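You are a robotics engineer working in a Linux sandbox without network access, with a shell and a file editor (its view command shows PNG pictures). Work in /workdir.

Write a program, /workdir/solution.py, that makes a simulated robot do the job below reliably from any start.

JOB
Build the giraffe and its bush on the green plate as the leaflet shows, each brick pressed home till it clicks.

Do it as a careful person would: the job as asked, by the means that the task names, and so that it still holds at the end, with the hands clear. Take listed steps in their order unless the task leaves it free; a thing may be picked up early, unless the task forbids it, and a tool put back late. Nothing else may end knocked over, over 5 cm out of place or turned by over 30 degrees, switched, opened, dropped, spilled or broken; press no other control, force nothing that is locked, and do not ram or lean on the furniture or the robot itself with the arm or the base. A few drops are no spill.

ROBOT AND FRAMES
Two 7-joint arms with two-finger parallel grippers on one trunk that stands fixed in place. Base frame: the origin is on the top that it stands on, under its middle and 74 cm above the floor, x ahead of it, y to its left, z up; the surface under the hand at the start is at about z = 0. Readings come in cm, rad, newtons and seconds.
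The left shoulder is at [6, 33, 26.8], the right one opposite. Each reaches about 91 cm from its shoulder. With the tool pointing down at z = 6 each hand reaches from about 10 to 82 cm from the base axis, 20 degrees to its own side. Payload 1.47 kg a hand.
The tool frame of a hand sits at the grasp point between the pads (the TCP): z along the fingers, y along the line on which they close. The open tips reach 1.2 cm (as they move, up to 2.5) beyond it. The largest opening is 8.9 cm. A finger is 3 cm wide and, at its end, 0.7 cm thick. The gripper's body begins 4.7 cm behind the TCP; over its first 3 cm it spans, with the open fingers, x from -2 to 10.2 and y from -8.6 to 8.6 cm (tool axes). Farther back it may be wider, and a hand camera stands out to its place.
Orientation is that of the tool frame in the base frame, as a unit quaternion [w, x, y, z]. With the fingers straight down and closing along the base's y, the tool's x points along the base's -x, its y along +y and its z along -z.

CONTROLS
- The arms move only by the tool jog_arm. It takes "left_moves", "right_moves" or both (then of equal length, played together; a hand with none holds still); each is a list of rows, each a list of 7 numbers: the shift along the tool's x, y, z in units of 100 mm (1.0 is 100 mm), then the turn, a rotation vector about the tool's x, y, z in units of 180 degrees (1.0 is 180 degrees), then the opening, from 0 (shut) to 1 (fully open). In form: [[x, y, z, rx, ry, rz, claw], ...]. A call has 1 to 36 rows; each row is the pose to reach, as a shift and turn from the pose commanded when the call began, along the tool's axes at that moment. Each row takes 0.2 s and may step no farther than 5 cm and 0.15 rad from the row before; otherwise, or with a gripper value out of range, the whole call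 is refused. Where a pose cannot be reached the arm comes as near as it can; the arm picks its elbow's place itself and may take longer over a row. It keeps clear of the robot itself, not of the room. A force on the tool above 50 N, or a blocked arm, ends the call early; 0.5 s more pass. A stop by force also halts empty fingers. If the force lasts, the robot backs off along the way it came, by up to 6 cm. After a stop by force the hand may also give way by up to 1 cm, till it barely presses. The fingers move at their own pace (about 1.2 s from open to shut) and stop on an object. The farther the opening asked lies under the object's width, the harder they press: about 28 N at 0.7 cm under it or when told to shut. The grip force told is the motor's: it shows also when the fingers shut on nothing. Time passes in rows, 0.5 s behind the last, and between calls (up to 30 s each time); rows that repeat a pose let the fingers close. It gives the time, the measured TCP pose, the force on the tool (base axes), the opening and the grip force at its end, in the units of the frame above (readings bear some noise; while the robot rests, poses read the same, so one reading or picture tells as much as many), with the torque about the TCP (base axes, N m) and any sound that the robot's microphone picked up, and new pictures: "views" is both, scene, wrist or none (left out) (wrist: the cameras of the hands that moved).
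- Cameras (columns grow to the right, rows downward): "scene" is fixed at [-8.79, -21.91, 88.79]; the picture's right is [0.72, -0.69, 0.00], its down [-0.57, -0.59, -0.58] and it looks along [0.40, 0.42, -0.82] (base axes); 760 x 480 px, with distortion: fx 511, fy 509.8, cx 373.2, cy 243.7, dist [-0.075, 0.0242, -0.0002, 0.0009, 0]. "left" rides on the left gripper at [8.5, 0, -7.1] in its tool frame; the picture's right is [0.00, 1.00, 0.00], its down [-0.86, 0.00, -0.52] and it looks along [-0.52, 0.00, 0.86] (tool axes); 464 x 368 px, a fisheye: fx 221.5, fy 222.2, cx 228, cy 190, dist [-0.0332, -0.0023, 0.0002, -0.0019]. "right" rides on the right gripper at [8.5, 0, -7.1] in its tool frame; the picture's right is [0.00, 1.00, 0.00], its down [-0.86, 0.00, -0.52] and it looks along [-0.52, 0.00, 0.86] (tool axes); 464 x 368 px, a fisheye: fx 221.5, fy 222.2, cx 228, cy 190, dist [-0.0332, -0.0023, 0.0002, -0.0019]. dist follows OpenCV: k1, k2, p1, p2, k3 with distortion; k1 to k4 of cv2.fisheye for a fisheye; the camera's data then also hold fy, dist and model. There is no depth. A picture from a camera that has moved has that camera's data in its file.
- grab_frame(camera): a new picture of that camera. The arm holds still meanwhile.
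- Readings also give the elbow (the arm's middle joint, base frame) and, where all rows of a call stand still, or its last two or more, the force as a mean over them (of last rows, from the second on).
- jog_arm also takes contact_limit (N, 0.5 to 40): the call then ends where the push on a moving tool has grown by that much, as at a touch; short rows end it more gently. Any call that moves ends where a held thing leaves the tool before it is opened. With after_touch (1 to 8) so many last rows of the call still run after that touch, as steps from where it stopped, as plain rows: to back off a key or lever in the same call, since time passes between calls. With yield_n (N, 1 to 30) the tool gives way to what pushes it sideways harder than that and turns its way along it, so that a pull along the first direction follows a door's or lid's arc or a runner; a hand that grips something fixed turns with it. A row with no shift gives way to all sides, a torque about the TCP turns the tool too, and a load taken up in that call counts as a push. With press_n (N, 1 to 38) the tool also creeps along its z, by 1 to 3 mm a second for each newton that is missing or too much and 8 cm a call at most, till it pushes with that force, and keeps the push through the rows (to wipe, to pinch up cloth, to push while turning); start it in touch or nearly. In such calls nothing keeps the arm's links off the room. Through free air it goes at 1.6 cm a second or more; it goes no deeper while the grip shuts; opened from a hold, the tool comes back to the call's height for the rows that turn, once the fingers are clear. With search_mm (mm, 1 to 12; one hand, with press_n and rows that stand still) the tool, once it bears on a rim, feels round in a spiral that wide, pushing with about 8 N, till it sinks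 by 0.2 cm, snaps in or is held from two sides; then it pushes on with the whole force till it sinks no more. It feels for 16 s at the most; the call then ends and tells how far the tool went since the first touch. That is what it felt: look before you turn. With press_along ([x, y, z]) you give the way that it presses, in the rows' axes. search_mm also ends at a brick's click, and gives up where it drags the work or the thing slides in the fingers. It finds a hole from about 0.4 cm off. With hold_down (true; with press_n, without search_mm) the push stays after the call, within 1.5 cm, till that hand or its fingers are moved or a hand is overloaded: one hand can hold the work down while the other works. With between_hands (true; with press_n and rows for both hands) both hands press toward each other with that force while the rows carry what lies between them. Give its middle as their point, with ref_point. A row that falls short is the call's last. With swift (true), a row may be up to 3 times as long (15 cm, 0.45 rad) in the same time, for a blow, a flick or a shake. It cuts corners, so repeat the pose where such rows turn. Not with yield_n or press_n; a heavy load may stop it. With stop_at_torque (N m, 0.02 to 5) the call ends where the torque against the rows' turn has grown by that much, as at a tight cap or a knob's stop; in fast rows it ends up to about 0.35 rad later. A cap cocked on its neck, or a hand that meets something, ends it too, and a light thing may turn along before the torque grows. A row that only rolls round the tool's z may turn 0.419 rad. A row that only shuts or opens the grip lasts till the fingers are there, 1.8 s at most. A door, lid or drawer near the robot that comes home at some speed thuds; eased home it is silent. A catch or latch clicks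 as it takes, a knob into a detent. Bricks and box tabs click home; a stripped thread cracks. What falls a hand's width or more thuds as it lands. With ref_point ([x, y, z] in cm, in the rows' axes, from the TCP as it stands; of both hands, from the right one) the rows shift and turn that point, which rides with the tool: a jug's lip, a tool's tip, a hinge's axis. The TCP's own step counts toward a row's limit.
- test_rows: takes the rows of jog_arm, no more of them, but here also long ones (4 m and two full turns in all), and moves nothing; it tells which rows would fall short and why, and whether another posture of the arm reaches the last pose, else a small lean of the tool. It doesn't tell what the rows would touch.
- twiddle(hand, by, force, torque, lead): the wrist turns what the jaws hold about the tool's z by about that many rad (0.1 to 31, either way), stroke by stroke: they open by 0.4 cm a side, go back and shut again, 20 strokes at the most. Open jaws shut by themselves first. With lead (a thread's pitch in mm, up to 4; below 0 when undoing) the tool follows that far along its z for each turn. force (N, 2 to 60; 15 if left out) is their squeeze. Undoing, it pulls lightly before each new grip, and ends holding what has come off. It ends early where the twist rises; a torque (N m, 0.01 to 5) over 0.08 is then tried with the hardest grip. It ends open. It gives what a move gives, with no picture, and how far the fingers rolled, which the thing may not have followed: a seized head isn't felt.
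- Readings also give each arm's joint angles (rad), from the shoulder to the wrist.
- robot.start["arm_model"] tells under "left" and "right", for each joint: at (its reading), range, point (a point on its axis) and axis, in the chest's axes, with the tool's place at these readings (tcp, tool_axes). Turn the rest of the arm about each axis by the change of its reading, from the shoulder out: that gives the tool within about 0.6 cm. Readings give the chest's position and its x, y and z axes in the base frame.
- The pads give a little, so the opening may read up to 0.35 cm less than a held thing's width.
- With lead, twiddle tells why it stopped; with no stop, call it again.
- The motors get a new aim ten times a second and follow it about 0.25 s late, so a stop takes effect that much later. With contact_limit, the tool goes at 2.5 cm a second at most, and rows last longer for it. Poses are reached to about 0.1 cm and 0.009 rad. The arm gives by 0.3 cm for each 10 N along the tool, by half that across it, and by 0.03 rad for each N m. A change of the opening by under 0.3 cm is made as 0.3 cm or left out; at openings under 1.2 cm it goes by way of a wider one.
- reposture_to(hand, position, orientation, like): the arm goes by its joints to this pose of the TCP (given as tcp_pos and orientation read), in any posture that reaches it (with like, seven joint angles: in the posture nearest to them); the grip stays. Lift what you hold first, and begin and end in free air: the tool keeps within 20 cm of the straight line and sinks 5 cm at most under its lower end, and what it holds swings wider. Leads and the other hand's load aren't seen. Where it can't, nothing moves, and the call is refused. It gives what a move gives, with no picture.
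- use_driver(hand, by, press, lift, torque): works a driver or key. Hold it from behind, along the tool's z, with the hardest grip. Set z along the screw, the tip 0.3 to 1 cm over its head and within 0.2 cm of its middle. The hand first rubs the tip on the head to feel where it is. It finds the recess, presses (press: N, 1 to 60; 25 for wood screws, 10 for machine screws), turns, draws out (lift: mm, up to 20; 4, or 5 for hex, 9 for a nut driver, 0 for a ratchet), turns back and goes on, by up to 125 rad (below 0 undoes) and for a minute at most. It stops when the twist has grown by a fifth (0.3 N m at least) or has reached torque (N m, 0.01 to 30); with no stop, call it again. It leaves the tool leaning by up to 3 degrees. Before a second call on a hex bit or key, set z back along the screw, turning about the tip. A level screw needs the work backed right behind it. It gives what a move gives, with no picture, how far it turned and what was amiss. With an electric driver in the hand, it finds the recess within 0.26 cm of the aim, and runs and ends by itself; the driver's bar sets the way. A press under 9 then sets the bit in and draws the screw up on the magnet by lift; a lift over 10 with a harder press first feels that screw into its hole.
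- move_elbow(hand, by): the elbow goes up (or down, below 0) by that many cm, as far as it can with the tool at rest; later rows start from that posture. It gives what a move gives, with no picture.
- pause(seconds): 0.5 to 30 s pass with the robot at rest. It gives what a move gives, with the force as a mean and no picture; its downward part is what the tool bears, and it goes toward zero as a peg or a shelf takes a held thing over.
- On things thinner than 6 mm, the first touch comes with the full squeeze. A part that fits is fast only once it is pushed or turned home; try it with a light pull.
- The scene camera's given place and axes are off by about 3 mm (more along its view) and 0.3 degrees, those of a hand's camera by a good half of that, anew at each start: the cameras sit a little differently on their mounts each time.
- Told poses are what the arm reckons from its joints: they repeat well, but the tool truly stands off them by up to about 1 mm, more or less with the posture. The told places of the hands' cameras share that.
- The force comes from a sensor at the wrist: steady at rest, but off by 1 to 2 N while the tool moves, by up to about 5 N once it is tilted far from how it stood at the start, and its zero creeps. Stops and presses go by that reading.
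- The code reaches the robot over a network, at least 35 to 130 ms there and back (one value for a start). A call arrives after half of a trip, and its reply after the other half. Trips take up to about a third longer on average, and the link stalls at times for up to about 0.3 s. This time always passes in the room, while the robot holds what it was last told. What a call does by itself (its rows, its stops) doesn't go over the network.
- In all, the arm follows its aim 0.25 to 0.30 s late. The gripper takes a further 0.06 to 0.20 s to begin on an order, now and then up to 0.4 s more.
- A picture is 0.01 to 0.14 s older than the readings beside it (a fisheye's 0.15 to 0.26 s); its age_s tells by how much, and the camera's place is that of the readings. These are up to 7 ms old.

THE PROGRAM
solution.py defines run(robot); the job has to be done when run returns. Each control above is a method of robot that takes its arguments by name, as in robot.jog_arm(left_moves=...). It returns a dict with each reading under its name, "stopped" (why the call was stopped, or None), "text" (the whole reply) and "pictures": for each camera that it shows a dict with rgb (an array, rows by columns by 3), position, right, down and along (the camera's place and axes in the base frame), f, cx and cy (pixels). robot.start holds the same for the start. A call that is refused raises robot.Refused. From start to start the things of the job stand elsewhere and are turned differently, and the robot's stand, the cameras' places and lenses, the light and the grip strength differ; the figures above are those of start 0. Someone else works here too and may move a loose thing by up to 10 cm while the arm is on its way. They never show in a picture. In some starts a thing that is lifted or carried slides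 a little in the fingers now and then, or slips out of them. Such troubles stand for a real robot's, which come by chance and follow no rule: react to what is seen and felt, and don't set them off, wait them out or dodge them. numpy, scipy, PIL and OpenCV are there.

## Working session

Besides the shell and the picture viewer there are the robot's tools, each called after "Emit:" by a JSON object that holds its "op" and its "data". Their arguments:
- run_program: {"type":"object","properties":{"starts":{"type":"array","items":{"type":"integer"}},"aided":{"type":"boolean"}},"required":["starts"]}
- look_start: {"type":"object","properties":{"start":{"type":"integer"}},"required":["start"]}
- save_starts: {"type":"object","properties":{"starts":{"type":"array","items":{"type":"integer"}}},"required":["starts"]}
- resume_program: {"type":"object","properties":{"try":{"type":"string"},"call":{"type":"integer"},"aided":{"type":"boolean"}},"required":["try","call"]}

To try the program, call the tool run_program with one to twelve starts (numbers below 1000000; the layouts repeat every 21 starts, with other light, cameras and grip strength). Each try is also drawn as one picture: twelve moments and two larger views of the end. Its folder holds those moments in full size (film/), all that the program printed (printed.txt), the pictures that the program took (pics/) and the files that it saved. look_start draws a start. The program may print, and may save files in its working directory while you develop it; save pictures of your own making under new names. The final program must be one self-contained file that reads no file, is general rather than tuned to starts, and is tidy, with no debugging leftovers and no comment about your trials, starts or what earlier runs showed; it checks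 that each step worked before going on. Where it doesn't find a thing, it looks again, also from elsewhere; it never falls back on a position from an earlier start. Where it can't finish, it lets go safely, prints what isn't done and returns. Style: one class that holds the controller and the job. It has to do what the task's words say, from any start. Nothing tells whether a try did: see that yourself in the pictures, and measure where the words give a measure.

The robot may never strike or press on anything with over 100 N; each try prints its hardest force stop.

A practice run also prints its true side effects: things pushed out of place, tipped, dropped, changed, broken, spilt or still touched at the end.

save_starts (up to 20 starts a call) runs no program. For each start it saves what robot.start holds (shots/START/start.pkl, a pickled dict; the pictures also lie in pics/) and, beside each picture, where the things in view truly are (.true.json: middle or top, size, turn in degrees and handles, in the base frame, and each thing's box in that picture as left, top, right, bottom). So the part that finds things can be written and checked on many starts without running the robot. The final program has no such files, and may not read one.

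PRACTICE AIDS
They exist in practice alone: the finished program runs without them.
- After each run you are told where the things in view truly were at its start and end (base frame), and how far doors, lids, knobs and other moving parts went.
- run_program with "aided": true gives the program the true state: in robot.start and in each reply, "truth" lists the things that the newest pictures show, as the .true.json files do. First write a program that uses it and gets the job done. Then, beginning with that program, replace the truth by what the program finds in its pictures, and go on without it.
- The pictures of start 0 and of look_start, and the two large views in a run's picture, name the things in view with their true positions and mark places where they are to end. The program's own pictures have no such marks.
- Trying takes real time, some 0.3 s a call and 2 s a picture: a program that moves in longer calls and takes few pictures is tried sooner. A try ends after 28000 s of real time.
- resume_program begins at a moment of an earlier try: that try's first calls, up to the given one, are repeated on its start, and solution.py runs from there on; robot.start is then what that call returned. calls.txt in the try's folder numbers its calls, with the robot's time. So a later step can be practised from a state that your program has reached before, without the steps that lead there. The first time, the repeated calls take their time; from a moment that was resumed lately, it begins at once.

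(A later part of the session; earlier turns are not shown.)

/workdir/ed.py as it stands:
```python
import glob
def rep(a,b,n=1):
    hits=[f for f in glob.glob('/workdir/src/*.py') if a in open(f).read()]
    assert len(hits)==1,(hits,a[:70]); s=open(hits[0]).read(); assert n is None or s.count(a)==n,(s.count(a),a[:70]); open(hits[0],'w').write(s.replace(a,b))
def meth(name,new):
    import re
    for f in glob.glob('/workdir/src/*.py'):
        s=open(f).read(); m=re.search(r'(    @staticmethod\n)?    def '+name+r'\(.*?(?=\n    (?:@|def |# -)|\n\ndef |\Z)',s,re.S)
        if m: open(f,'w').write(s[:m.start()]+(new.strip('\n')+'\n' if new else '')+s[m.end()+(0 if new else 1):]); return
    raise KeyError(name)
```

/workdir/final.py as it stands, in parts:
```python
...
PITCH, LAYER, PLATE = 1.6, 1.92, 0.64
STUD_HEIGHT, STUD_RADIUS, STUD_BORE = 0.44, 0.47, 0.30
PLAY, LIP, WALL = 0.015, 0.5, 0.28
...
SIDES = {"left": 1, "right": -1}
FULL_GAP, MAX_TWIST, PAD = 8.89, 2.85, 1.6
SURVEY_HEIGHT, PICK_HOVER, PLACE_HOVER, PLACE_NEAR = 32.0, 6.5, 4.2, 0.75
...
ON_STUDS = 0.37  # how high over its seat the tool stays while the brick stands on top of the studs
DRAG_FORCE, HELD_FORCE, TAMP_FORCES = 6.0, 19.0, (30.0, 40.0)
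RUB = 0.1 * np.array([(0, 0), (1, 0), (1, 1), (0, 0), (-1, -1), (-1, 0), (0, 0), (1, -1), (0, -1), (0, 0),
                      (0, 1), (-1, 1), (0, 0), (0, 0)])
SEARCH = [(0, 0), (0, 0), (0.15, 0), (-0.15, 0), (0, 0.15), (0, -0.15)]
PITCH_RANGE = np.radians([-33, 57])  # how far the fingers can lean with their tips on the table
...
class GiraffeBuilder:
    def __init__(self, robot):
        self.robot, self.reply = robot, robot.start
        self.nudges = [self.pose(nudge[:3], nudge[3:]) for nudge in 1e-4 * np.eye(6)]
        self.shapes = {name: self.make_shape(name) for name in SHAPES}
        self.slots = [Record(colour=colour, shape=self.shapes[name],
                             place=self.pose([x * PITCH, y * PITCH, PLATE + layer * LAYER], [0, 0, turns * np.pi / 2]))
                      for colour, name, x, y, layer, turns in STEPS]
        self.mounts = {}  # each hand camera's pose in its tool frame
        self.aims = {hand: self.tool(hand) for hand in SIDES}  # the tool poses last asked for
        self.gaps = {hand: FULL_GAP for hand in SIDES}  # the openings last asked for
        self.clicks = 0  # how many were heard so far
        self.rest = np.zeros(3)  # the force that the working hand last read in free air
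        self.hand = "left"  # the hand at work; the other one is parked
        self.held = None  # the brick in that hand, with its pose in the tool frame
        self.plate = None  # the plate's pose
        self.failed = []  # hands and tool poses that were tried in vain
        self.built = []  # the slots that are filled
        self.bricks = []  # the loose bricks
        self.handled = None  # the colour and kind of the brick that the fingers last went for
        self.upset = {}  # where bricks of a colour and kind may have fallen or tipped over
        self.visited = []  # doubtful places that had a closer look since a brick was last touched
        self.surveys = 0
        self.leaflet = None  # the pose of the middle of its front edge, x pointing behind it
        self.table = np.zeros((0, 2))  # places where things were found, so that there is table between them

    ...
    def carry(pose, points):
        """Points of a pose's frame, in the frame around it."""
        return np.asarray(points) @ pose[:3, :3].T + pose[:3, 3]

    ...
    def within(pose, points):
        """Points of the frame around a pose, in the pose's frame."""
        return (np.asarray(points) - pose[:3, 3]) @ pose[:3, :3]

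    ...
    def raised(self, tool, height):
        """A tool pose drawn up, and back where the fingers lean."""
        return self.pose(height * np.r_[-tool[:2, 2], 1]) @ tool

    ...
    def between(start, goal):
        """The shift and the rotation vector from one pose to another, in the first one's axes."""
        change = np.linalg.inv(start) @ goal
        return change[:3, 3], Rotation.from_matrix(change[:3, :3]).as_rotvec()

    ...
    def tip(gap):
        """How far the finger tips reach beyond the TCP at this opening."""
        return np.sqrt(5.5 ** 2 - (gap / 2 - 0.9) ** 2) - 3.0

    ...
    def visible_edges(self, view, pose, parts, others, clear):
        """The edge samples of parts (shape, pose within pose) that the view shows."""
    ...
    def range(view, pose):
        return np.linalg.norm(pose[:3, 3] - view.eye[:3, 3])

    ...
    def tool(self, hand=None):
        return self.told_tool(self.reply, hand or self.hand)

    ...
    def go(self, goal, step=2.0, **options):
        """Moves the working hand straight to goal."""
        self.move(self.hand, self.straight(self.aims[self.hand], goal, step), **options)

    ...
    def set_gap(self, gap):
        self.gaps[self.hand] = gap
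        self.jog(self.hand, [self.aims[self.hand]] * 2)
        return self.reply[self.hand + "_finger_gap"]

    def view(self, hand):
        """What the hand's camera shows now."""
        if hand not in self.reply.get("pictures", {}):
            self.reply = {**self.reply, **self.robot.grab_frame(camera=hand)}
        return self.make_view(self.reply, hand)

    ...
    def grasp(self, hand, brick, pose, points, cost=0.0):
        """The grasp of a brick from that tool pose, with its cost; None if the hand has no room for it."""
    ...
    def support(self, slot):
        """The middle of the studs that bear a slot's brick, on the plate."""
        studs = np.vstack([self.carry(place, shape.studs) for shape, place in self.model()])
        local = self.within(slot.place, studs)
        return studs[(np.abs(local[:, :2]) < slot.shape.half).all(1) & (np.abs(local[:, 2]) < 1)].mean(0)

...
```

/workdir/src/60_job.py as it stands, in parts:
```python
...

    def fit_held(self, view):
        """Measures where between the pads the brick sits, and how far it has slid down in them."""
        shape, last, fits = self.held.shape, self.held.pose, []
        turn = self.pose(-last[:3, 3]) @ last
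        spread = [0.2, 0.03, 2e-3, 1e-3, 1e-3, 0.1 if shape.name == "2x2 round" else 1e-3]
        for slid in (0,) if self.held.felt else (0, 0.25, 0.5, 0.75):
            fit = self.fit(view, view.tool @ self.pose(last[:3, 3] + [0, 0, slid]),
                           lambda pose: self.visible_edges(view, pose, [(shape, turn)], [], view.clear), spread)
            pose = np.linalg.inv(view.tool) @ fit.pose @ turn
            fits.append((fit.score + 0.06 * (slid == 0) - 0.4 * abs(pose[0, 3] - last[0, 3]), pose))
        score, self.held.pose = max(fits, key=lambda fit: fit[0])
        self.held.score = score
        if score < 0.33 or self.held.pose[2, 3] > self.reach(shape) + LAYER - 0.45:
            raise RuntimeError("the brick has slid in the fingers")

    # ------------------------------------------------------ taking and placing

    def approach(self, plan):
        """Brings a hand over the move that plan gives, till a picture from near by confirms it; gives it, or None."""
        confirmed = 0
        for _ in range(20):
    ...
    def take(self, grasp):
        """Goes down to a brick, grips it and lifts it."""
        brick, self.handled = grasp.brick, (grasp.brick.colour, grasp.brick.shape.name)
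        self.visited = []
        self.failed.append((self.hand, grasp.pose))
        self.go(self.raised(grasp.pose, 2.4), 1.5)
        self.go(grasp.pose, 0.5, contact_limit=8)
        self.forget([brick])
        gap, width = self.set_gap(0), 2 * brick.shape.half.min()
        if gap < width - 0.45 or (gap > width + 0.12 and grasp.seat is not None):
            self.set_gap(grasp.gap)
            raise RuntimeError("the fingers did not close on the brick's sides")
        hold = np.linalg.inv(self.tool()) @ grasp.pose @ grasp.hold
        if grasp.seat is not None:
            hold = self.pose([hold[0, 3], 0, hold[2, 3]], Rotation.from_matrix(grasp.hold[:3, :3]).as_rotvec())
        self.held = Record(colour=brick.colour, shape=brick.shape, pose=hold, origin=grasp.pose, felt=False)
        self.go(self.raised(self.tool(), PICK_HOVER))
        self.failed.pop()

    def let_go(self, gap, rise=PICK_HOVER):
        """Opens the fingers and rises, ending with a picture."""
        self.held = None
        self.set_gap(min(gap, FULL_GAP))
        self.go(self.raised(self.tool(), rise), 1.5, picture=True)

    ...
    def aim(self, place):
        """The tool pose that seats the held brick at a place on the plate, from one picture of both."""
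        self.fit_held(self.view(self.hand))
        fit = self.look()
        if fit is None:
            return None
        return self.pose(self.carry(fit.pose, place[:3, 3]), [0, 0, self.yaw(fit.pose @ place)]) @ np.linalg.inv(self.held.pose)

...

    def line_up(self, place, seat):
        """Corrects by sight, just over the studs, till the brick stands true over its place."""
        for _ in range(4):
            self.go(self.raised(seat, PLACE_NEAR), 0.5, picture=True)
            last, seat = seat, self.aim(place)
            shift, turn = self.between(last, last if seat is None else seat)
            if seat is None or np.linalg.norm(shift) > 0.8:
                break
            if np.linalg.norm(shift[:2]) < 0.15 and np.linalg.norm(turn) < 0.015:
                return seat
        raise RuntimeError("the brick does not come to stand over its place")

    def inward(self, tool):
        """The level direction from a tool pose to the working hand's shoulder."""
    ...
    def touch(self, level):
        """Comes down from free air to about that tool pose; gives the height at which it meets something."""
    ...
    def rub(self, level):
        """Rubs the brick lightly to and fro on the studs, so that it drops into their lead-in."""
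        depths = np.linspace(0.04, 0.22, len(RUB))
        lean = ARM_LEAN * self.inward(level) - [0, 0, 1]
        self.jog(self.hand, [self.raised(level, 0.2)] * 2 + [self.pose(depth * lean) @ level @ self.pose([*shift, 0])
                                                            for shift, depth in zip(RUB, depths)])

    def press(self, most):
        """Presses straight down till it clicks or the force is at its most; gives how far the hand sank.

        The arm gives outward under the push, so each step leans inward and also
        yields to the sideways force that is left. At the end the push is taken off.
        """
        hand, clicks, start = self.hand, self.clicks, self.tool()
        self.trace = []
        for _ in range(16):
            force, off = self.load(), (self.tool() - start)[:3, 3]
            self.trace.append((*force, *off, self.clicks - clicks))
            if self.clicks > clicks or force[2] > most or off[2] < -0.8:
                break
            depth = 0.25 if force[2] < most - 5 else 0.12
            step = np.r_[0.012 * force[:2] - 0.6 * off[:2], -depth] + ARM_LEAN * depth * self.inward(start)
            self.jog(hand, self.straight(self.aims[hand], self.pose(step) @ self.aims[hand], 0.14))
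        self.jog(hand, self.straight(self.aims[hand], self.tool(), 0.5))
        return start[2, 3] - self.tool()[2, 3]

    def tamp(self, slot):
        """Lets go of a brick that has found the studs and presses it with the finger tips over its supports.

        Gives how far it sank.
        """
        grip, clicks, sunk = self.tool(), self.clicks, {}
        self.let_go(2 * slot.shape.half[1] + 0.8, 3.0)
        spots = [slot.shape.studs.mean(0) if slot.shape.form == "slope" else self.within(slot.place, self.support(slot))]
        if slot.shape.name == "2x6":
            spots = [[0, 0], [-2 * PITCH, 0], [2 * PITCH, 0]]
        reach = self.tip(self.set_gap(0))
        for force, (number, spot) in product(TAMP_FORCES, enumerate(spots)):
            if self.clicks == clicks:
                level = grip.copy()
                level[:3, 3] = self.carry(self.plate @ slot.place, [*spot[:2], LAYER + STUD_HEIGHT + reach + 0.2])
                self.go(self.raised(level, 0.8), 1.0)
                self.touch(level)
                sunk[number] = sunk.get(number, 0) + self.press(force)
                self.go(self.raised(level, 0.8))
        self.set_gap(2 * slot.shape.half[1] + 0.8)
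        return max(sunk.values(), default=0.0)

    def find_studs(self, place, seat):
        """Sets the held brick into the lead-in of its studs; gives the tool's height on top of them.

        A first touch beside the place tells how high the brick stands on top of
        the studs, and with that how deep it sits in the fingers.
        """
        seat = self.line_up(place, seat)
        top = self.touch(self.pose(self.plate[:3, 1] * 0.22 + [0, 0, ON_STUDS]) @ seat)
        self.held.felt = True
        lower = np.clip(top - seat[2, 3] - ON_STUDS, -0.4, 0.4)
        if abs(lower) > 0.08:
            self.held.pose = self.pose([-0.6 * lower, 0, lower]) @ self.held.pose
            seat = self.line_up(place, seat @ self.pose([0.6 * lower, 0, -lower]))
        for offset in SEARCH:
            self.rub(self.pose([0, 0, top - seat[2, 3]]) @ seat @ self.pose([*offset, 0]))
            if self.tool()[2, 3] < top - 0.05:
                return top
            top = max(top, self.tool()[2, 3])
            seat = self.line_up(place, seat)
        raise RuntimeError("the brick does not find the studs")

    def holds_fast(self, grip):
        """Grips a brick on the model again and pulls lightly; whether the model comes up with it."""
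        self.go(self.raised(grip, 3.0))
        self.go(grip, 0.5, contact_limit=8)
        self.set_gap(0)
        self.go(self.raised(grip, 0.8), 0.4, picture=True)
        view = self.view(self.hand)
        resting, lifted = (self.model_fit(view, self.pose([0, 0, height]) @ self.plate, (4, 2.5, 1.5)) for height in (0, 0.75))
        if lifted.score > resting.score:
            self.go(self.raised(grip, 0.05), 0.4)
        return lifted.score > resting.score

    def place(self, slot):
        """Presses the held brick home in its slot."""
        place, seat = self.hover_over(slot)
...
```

```bash
cd /workdir; cat > /tmp/e.py <<'E'
import sys; sys.path.insert(0,'/workdir')
from ed import *
rep('DRAG_FORCE, HELD_FORCE, TAMP_FORCES = 6.0, 19.0, (30.0, 40.0)','''TRAVEL = 0.33  # how far it sinks from there at the least, on its way home
DRAG_FORCE, FIRM_FORCE, HELD_FORCE, TAMP_FORCES = 6.0, 15.0, 25.0, (30.0, 40.0)''')
rep('SEARCH = [(0, 0), (0, 0), (0.15, 0), (-0.15, 0), (0, 0.15), (0, -0.15)]',
    'SEARCH = 0.15 * np.array([(0, 0), (-1, 0), (0.3, 0), (1.2, 0), (0, 1), (0, -1), (-1.5, 0.7), (-1.5, -0.7)])')
rep('''        self.rest = np.zeros(3)''','''        self.bias = {hand: np.zeros(2) for hand in SIDES}  # how far from where they were seen the studs were felt
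        self.rest = np.zeros(3)''')
meth('fit_held','''
    def fit_held(self, view):
        """Measures where between the pads the brick sits, and how far it has slid down in them.

        A picture that shows it less well than an earlier one changes nothing.
        """
        held, fits = self.held, []
        turn = self.pose(-held.pose[:3, 3]) @ held.pose
        spread = [0.2, 0.03, 2e-3, 1e-3, 1e-3, 0.1 if held.shape.name == "2x2 round" else 1e-3]
        for slid in (0,) if held.felt else (0, 0.25, 0.5, 0.75):
            fit = self.fit(view, view.tool @ self.pose(held.pose[:3, 3] + [0, 0, slid]),
                           lambda pose: self.visible_edges(view, pose, [(held.shape, turn)], [], view.clear), spread)
            pose = np.linalg.inv(view.tool) @ fit.pose @ turn
            fits.append((fit.score + 0.06 * (slid == 0) - 0.4 * abs(pose[0, 3] - held.pose[0, 3]), pose))
        score, pose = max(fits, key=lambda fit: fit[0])
        if score > held.score - 0.1:
            held.score, held.pose = max(score, held.score), pose
        if score < (0.15 if held.score > 0.45 else 0.33) or held.pose[2, 3] > self.reach(held.shape) + LAYER - 0.45:
            raise RuntimeError("the brick has slid in the fingers")
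''')
rep('origin=grasp.pose, felt=False)','origin=grasp.pose, score=0, felt=False)')
meth('line_up','''
    def line_up(self, place, seat):
        """Corrects by sight, just over the studs, till the brick stands true over its place; gives the seat, or None."""
        for _ in range(4):
            self.go(self.raised(seat, PLACE_NEAR), 0.5, picture=True)
            last, seat = seat, self.aim(place)
            shift, turn = self.between(last, last if seat is None else seat)
            if seat is None or np.linalg.norm(shift) > 0.8:
                break
            if np.linalg.norm(shift[:2]) < 0.15 and np.linalg.norm(turn) < 0.015:
                return seat
        return None
''')
rep('''    def press(self, most):
        """Presses straight down till it clicks or the force is at its most; gives how far the hand sank.
''','''    def press(self, least, most, floor):
        """Presses straight down till the force is at its most; gives how far the hand sank.

        The least force will do once it has clicked and the tool has sunk to floor.''')
rep('''            if self.clicks > clicks or force[2] > most or off[2] < -0.8:
                break
            depth = 0.25 if force[2] < most - 5 else 0.12''','''            home = self.clicks > clicks and self.tool()[2, 3] < floor
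            if force[2] > (least if home else most) or off[2] < -0.8:
                break
            depth = 0.25 if force[2] < (least if home else most) - 5 else 0.12''')
meth('tamp','''
    def tamp(self, slot):
        """Lets go of a brick that has found the studs and presses all over it with the finger tips; gives how far it sank."""
        grip, clicks, sunk = self.tool(), self.clicks, {}
        self.let_go(2 * slot.shape.half[1] + 0.8, 3.0)
        middle = slot.shape.studs.mean(0) if slot.shape.form == "slope" else self.within(slot.place, self.support(slot))
        spots = [[*middle[:2], LAYER + STUD_HEIGHT]]
        if slot.shape.name == "2x6":
            spots = [[x * PITCH, 0, LAYER + STUD_HEIGHT] for x in (0, -2, 2)]
        if slot.shape.name == "2x3 slope":
            spots.append([PAD, 0, LAYER - (LAYER - LIP) / 4])
        reach = self.tip(self.set_gap(0))
        for force in TAMP_FORCES:
            for number, spot in enumerate(spots):
                level = grip.copy()
                level[:3, 3] = self.carry(self.plate @ slot.place, np.add(spot, [0, 0, reach + 0.2]))
                self.go(self.raised(level, 0.8), 1.0)
                self.touch(level)
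                sunk[number] = sunk.get(number, 0) + self.press(FIRM_FORCE + 5, force, level[2, 3] - 0.15)
                self.go(self.raised(level, 1.6))
            if self.clicks > clicks:
                break
        self.set_gap(2 * slot.shape.half[1] + 0.8)
        return max(sunk.values())
''')
meth('find_studs','''
    def find_studs(self, place, seat):
        """Sets the held brick into the lead-in of its studs; gives the tool's height on top of them.

        A first touch beside the place tells how high the brick stands on top of the studs,
        and with that how deep it sits in the fingers. Where it cannot be lined up after a
        touch, it has caught already and the model follows it.
        """
        seat = self.line_up(place, seat)
        if seat is None:
            raise RuntimeError("the brick does not come to stand over its place")
        top = self.touch(self.pose(self.plate[:3, 1] * 0.22 + [0, 0, ON_STUDS]) @ seat)
        lower, self.held.felt = np.clip(top - seat[2, 3] - ON_STUDS, -0.4, 0.4), True
        if lower < -0.1 and self.press(5, FIRM_FORCE, top - 0.15) > 0.17:
            return top + 0.12
        contact = self.tool()
        if abs(lower) > 0.08:
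            self.held.pose, self.held.score = self.pose([-0.6 * lower, 0, lower]) @ self.held.pose, 0.0
            seat = self.line_up(place, seat @ self.pose([0.6 * lower, 0, -lower]))
        for offset in SEARCH:
            if seat is None:
                self.go(self.raised(contact, 0.4), 0.5)
                self.touch(contact)
                return top
            self.rub(self.pose([0, 0, top - seat[2, 3]]) @ seat @ self.pose([*self.bias[self.hand] + offset, 0]))
            contact = self.tool()
            if contact[2, 3] < top - 0.05:
                self.press(FIRM_FORCE if len(self.held.shape.studs) > 1 else 5, HELD_FORCE, top - TRAVEL)
                if self.tool()[2, 3] < top - 0.15 or len(self.held.shape.studs) > 4:
                    self.bias[self.hand] = np.clip(self.bias[self.hand] + 0.6 * offset, -0.12, 0.12)
                    return top
            top = max(top, contact[2, 3])
            seat = self.line_up(place, seat)
        raise RuntimeError("the brick does not find the studs")
''')
E
python /tmp/e.py; grep -n "def place" -A 18 src/60_job.py | head -3
```

```text
418:    def place(self, slot):
419-        """Presses the held brick home in its slot."""
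420-        place, seat = self.hover_over(slot)
```

```bash
cd /workdir && wc -l src/*.py && cat mk.sh && cat src/00_head.py
```

```text
    91 src/00_head.py
   128 src/10_geom.py
    82 src/15_view.py
   109 src/20_fit.py
   344 src/30_find.py
   195 src/40_motion.py
   238 src/50_plan.py
   542 src/60_job.py
  1729 total
cat src/[0-7]*.py > final.py
if [ "$1" = final ]; then cp final.py solution.py; else cat final.py dev_tail.py > solution.py; fi
python -c "import solution" && wc -l final.py
"""Builds the brick giraffe and its bush on the green plate.

Lengths are in cm, angles in rad, and a pose is a 4 x 4 matrix. A brick's frame
lies in the middle of its underside, z through the studs, x along its length
(downhill on a sloped brick).
"""
from itertools import chain, islice, product
from types import SimpleNamespace as Record

import cv2
import numpy as np
from scipy.spatial.transform import Rotation

PITCH, LAYER, PLATE = 1.6, 1.92, 0.64
STUD_HEIGHT, STUD_RADIUS, STUD_BORE = 0.44, 0.47, 0.30
PLAY, LIP, WALL = 0.015, 0.5, 0.28

# Studs along, studs across, form.
SHAPES = {
    "plate": (8, 6, "box"), "2x2": (2, 2, "box"), "2x3": (3, 2, "box"), "2x6": (6, 2, "box"),
    "2x2 slope": (2, 2, "slope"), "2x3 slope": (3, 2, "slope"),
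    "2x2 round": (2, 2, "round"), "1x1 round": (1, 1, "round"),
}
KINDS = {
    "green": ["plate"], "lime": ["2x2 round"], "orange": ["2x2"], "brown": ["2x2", "1x1 round"],
    "yellow": ["2x2", "2x2 slope", "2x3", "2x3 slope", "2x6"],
}

# The leaflet's steps in their order: colour, kind, middle on the plate (in studs), layer, quarter turns.
STEPS = [
    ("lime", "2x2 round", 0, -2, 0, 0), ("brown", "2x2", -2, 1, 0, 0), ("brown", "2x2", 2, 1, 0, 0),
    ("yellow", "2x2", -2, 1, 1, 0), ("yellow", "2x2", 2, 1, 1, 0),
    ("yellow", "2x6", 0, 1, 2, 0),
    ("yellow", "2x2 slope", -2, 1, 3, 2), ("orange", "2x2", 0, 1, 3, 0), ("yellow", "2x2", 2, 1, 3, 0),
    ("yellow", "2x2 slope", 0, 1, 4, 2), ("orange", "2x2", 2, 1, 4, 0),
    ("yellow", "2x2", 2, 1, 5, 0), ("orange", "2x2", 2, 1, 6, 0),
    ("yellow", "2x3", 2.5, 1, 7, 0),
    ("yellow", "2x3 slope", 2.5, 1, 8, 0),
    ("brown", "1x1 round", 1.5, 0.5, 9, 0), ("brown", "1x1 round", 1.5, 1.5, 9, 0),
]
LEAFLET_WIDTH, LEAFLET_DEPTH, LEAFLET_RIDGE, LEAFLET_HEIGHT = 42.0, 19.3, 14.4, 26.5

SHOULDERS = {"left": np.array([6.0, 33.0, 0.0]), "right": np.array([6.0, -33.0, 0.0])}
SIDES = {"left": 1, "right": -1}
FULL_GAP, MAX_TWIST, PAD = 8.89, 2.85, 1.6
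SURVEY_HEIGHT, PICK_HOVER, PLACE_HOVER, PLACE_NEAR = 32.0, 6.5, 4.2, 0.75
SURVEY_RADII = (36.0, 29.0, 44.0)
ARM_LEAN = 0.4  # how far the arm gives outward for each cm that it gives upward
ON_STUDS = 0.37  # how high over its seat the tool stays while the brick stands on top of the studs
TRAVEL = 0.33  # how far it sinks from there at the least, on its way home
DRAG_FORCE, FIRM_FORCE, HELD_FORCE, TAMP_FORCES = 6.0, 15.0, 25.0, (30.0, 40.0)
RUB = 0.1 * np.array([(0, 0), (1, 0), (1, 1), (0, 0), (-1, -1), (-1, 0), (0, 0), (1, -1), (0, -1), (0, 0),
                      (0, 1), (-1, 1), (0, 0), (0, 0)])
SEARCH = 0.15 * np.array([(0, 0), (-1, 0), (0.3, 0), (1.2, 0), (0, 1), (0, -1), (-1.5, 0.7), (-1.5, -0.7)])
PITCH_RANGE = np.radians([-33, 57])  # how far the fingers can lean with their tips on the table
# Ways to take a brick that is awkward to get at: the fingers' pitch and their shift along the brick.
LEANS = list(product(np.radians([0, -15, 20, -25, -33, 35, 47, 57]), (0, 0.45, -0.45, 0.9, -0.9, 1.35, -1.35)))
ASKEW = (0, -0.35, 0.35, -0.7, 0.7, -2.75, 2.75)  # twists at which the fingers may turn a brick square as they shut
# Ways to put the finger tips on a thing to slide it: twist, pitch and roll.
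DRAG_LEANS = [(twist, pitch, 0) for twist in (0, 1.0, -1.0) for pitch in (0, -0.3, -0.55)] + [
    (side * twist, 0, side * roll) for side in (1, -1) for twist in (1.57, 1.25, 1.9) for roll in (0.65, 0.75, 0.85)]
MAX_SETBACKS = 8  # in a row, with no brick built between them


class GiraffeBuilder:
    def __init__(self, robot):
        self.robot, self.reply = robot, robot.start
        self.nudges = [self.pose(nudge[:3], nudge[3:]) for nudge in 1e-4 * np.eye(6)]
        self.shapes = {name: self.make_shape(name) for name in SHAPES}
        self.slots = [Record(colour=colour, shape=self.shapes[name],
                             place=self.pose([x * PITCH, y * PITCH, PLATE + layer * LAYER], [0, 0, turns * np.pi / 2]))
                      for colour, name, x, y, layer, turns in STEPS]
        self.mounts = {}  # each hand camera's pose in its tool frame
        self.aims = {hand: self.tool(hand) for hand in SIDES}  # the tool poses last asked for
        self.gaps = {hand: FULL_GAP for hand in SIDES}  # the openings last asked for
        self.clicks = 0  # how many were heard so far
        self.bias = {hand: np.zeros(2) for hand in SIDES}  # how far from where they were seen the studs were felt
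        self.rest = np.zeros(3)  # the force that the working hand last read in free air
        self.hand = "left"  # the hand at work; the other one is parked
        self.held = None  # the brick in that hand, with its pose in the tool frame
        self.plate = None  # the plate's pose
        self.failed = []  # hands and tool poses that were tried in vain
        self.built = []  # the slots that are filled
        self.bricks = []  # the loose bricks
        self.handled = None  # the colour and kind of the brick that the fingers last went for
        self.upset = {}  # where bricks of a colour and kind may have fallen or tipped over
        self.visited = []  # doubtful places that had a closer look since a brick was last touched
        self.surveys = 0
        self.leaflet = None  # the pose of the middle of its front edge, x pointing behind it
        self.table = np.zeros((0, 2))  # places where things were found, so that there is table between them
```

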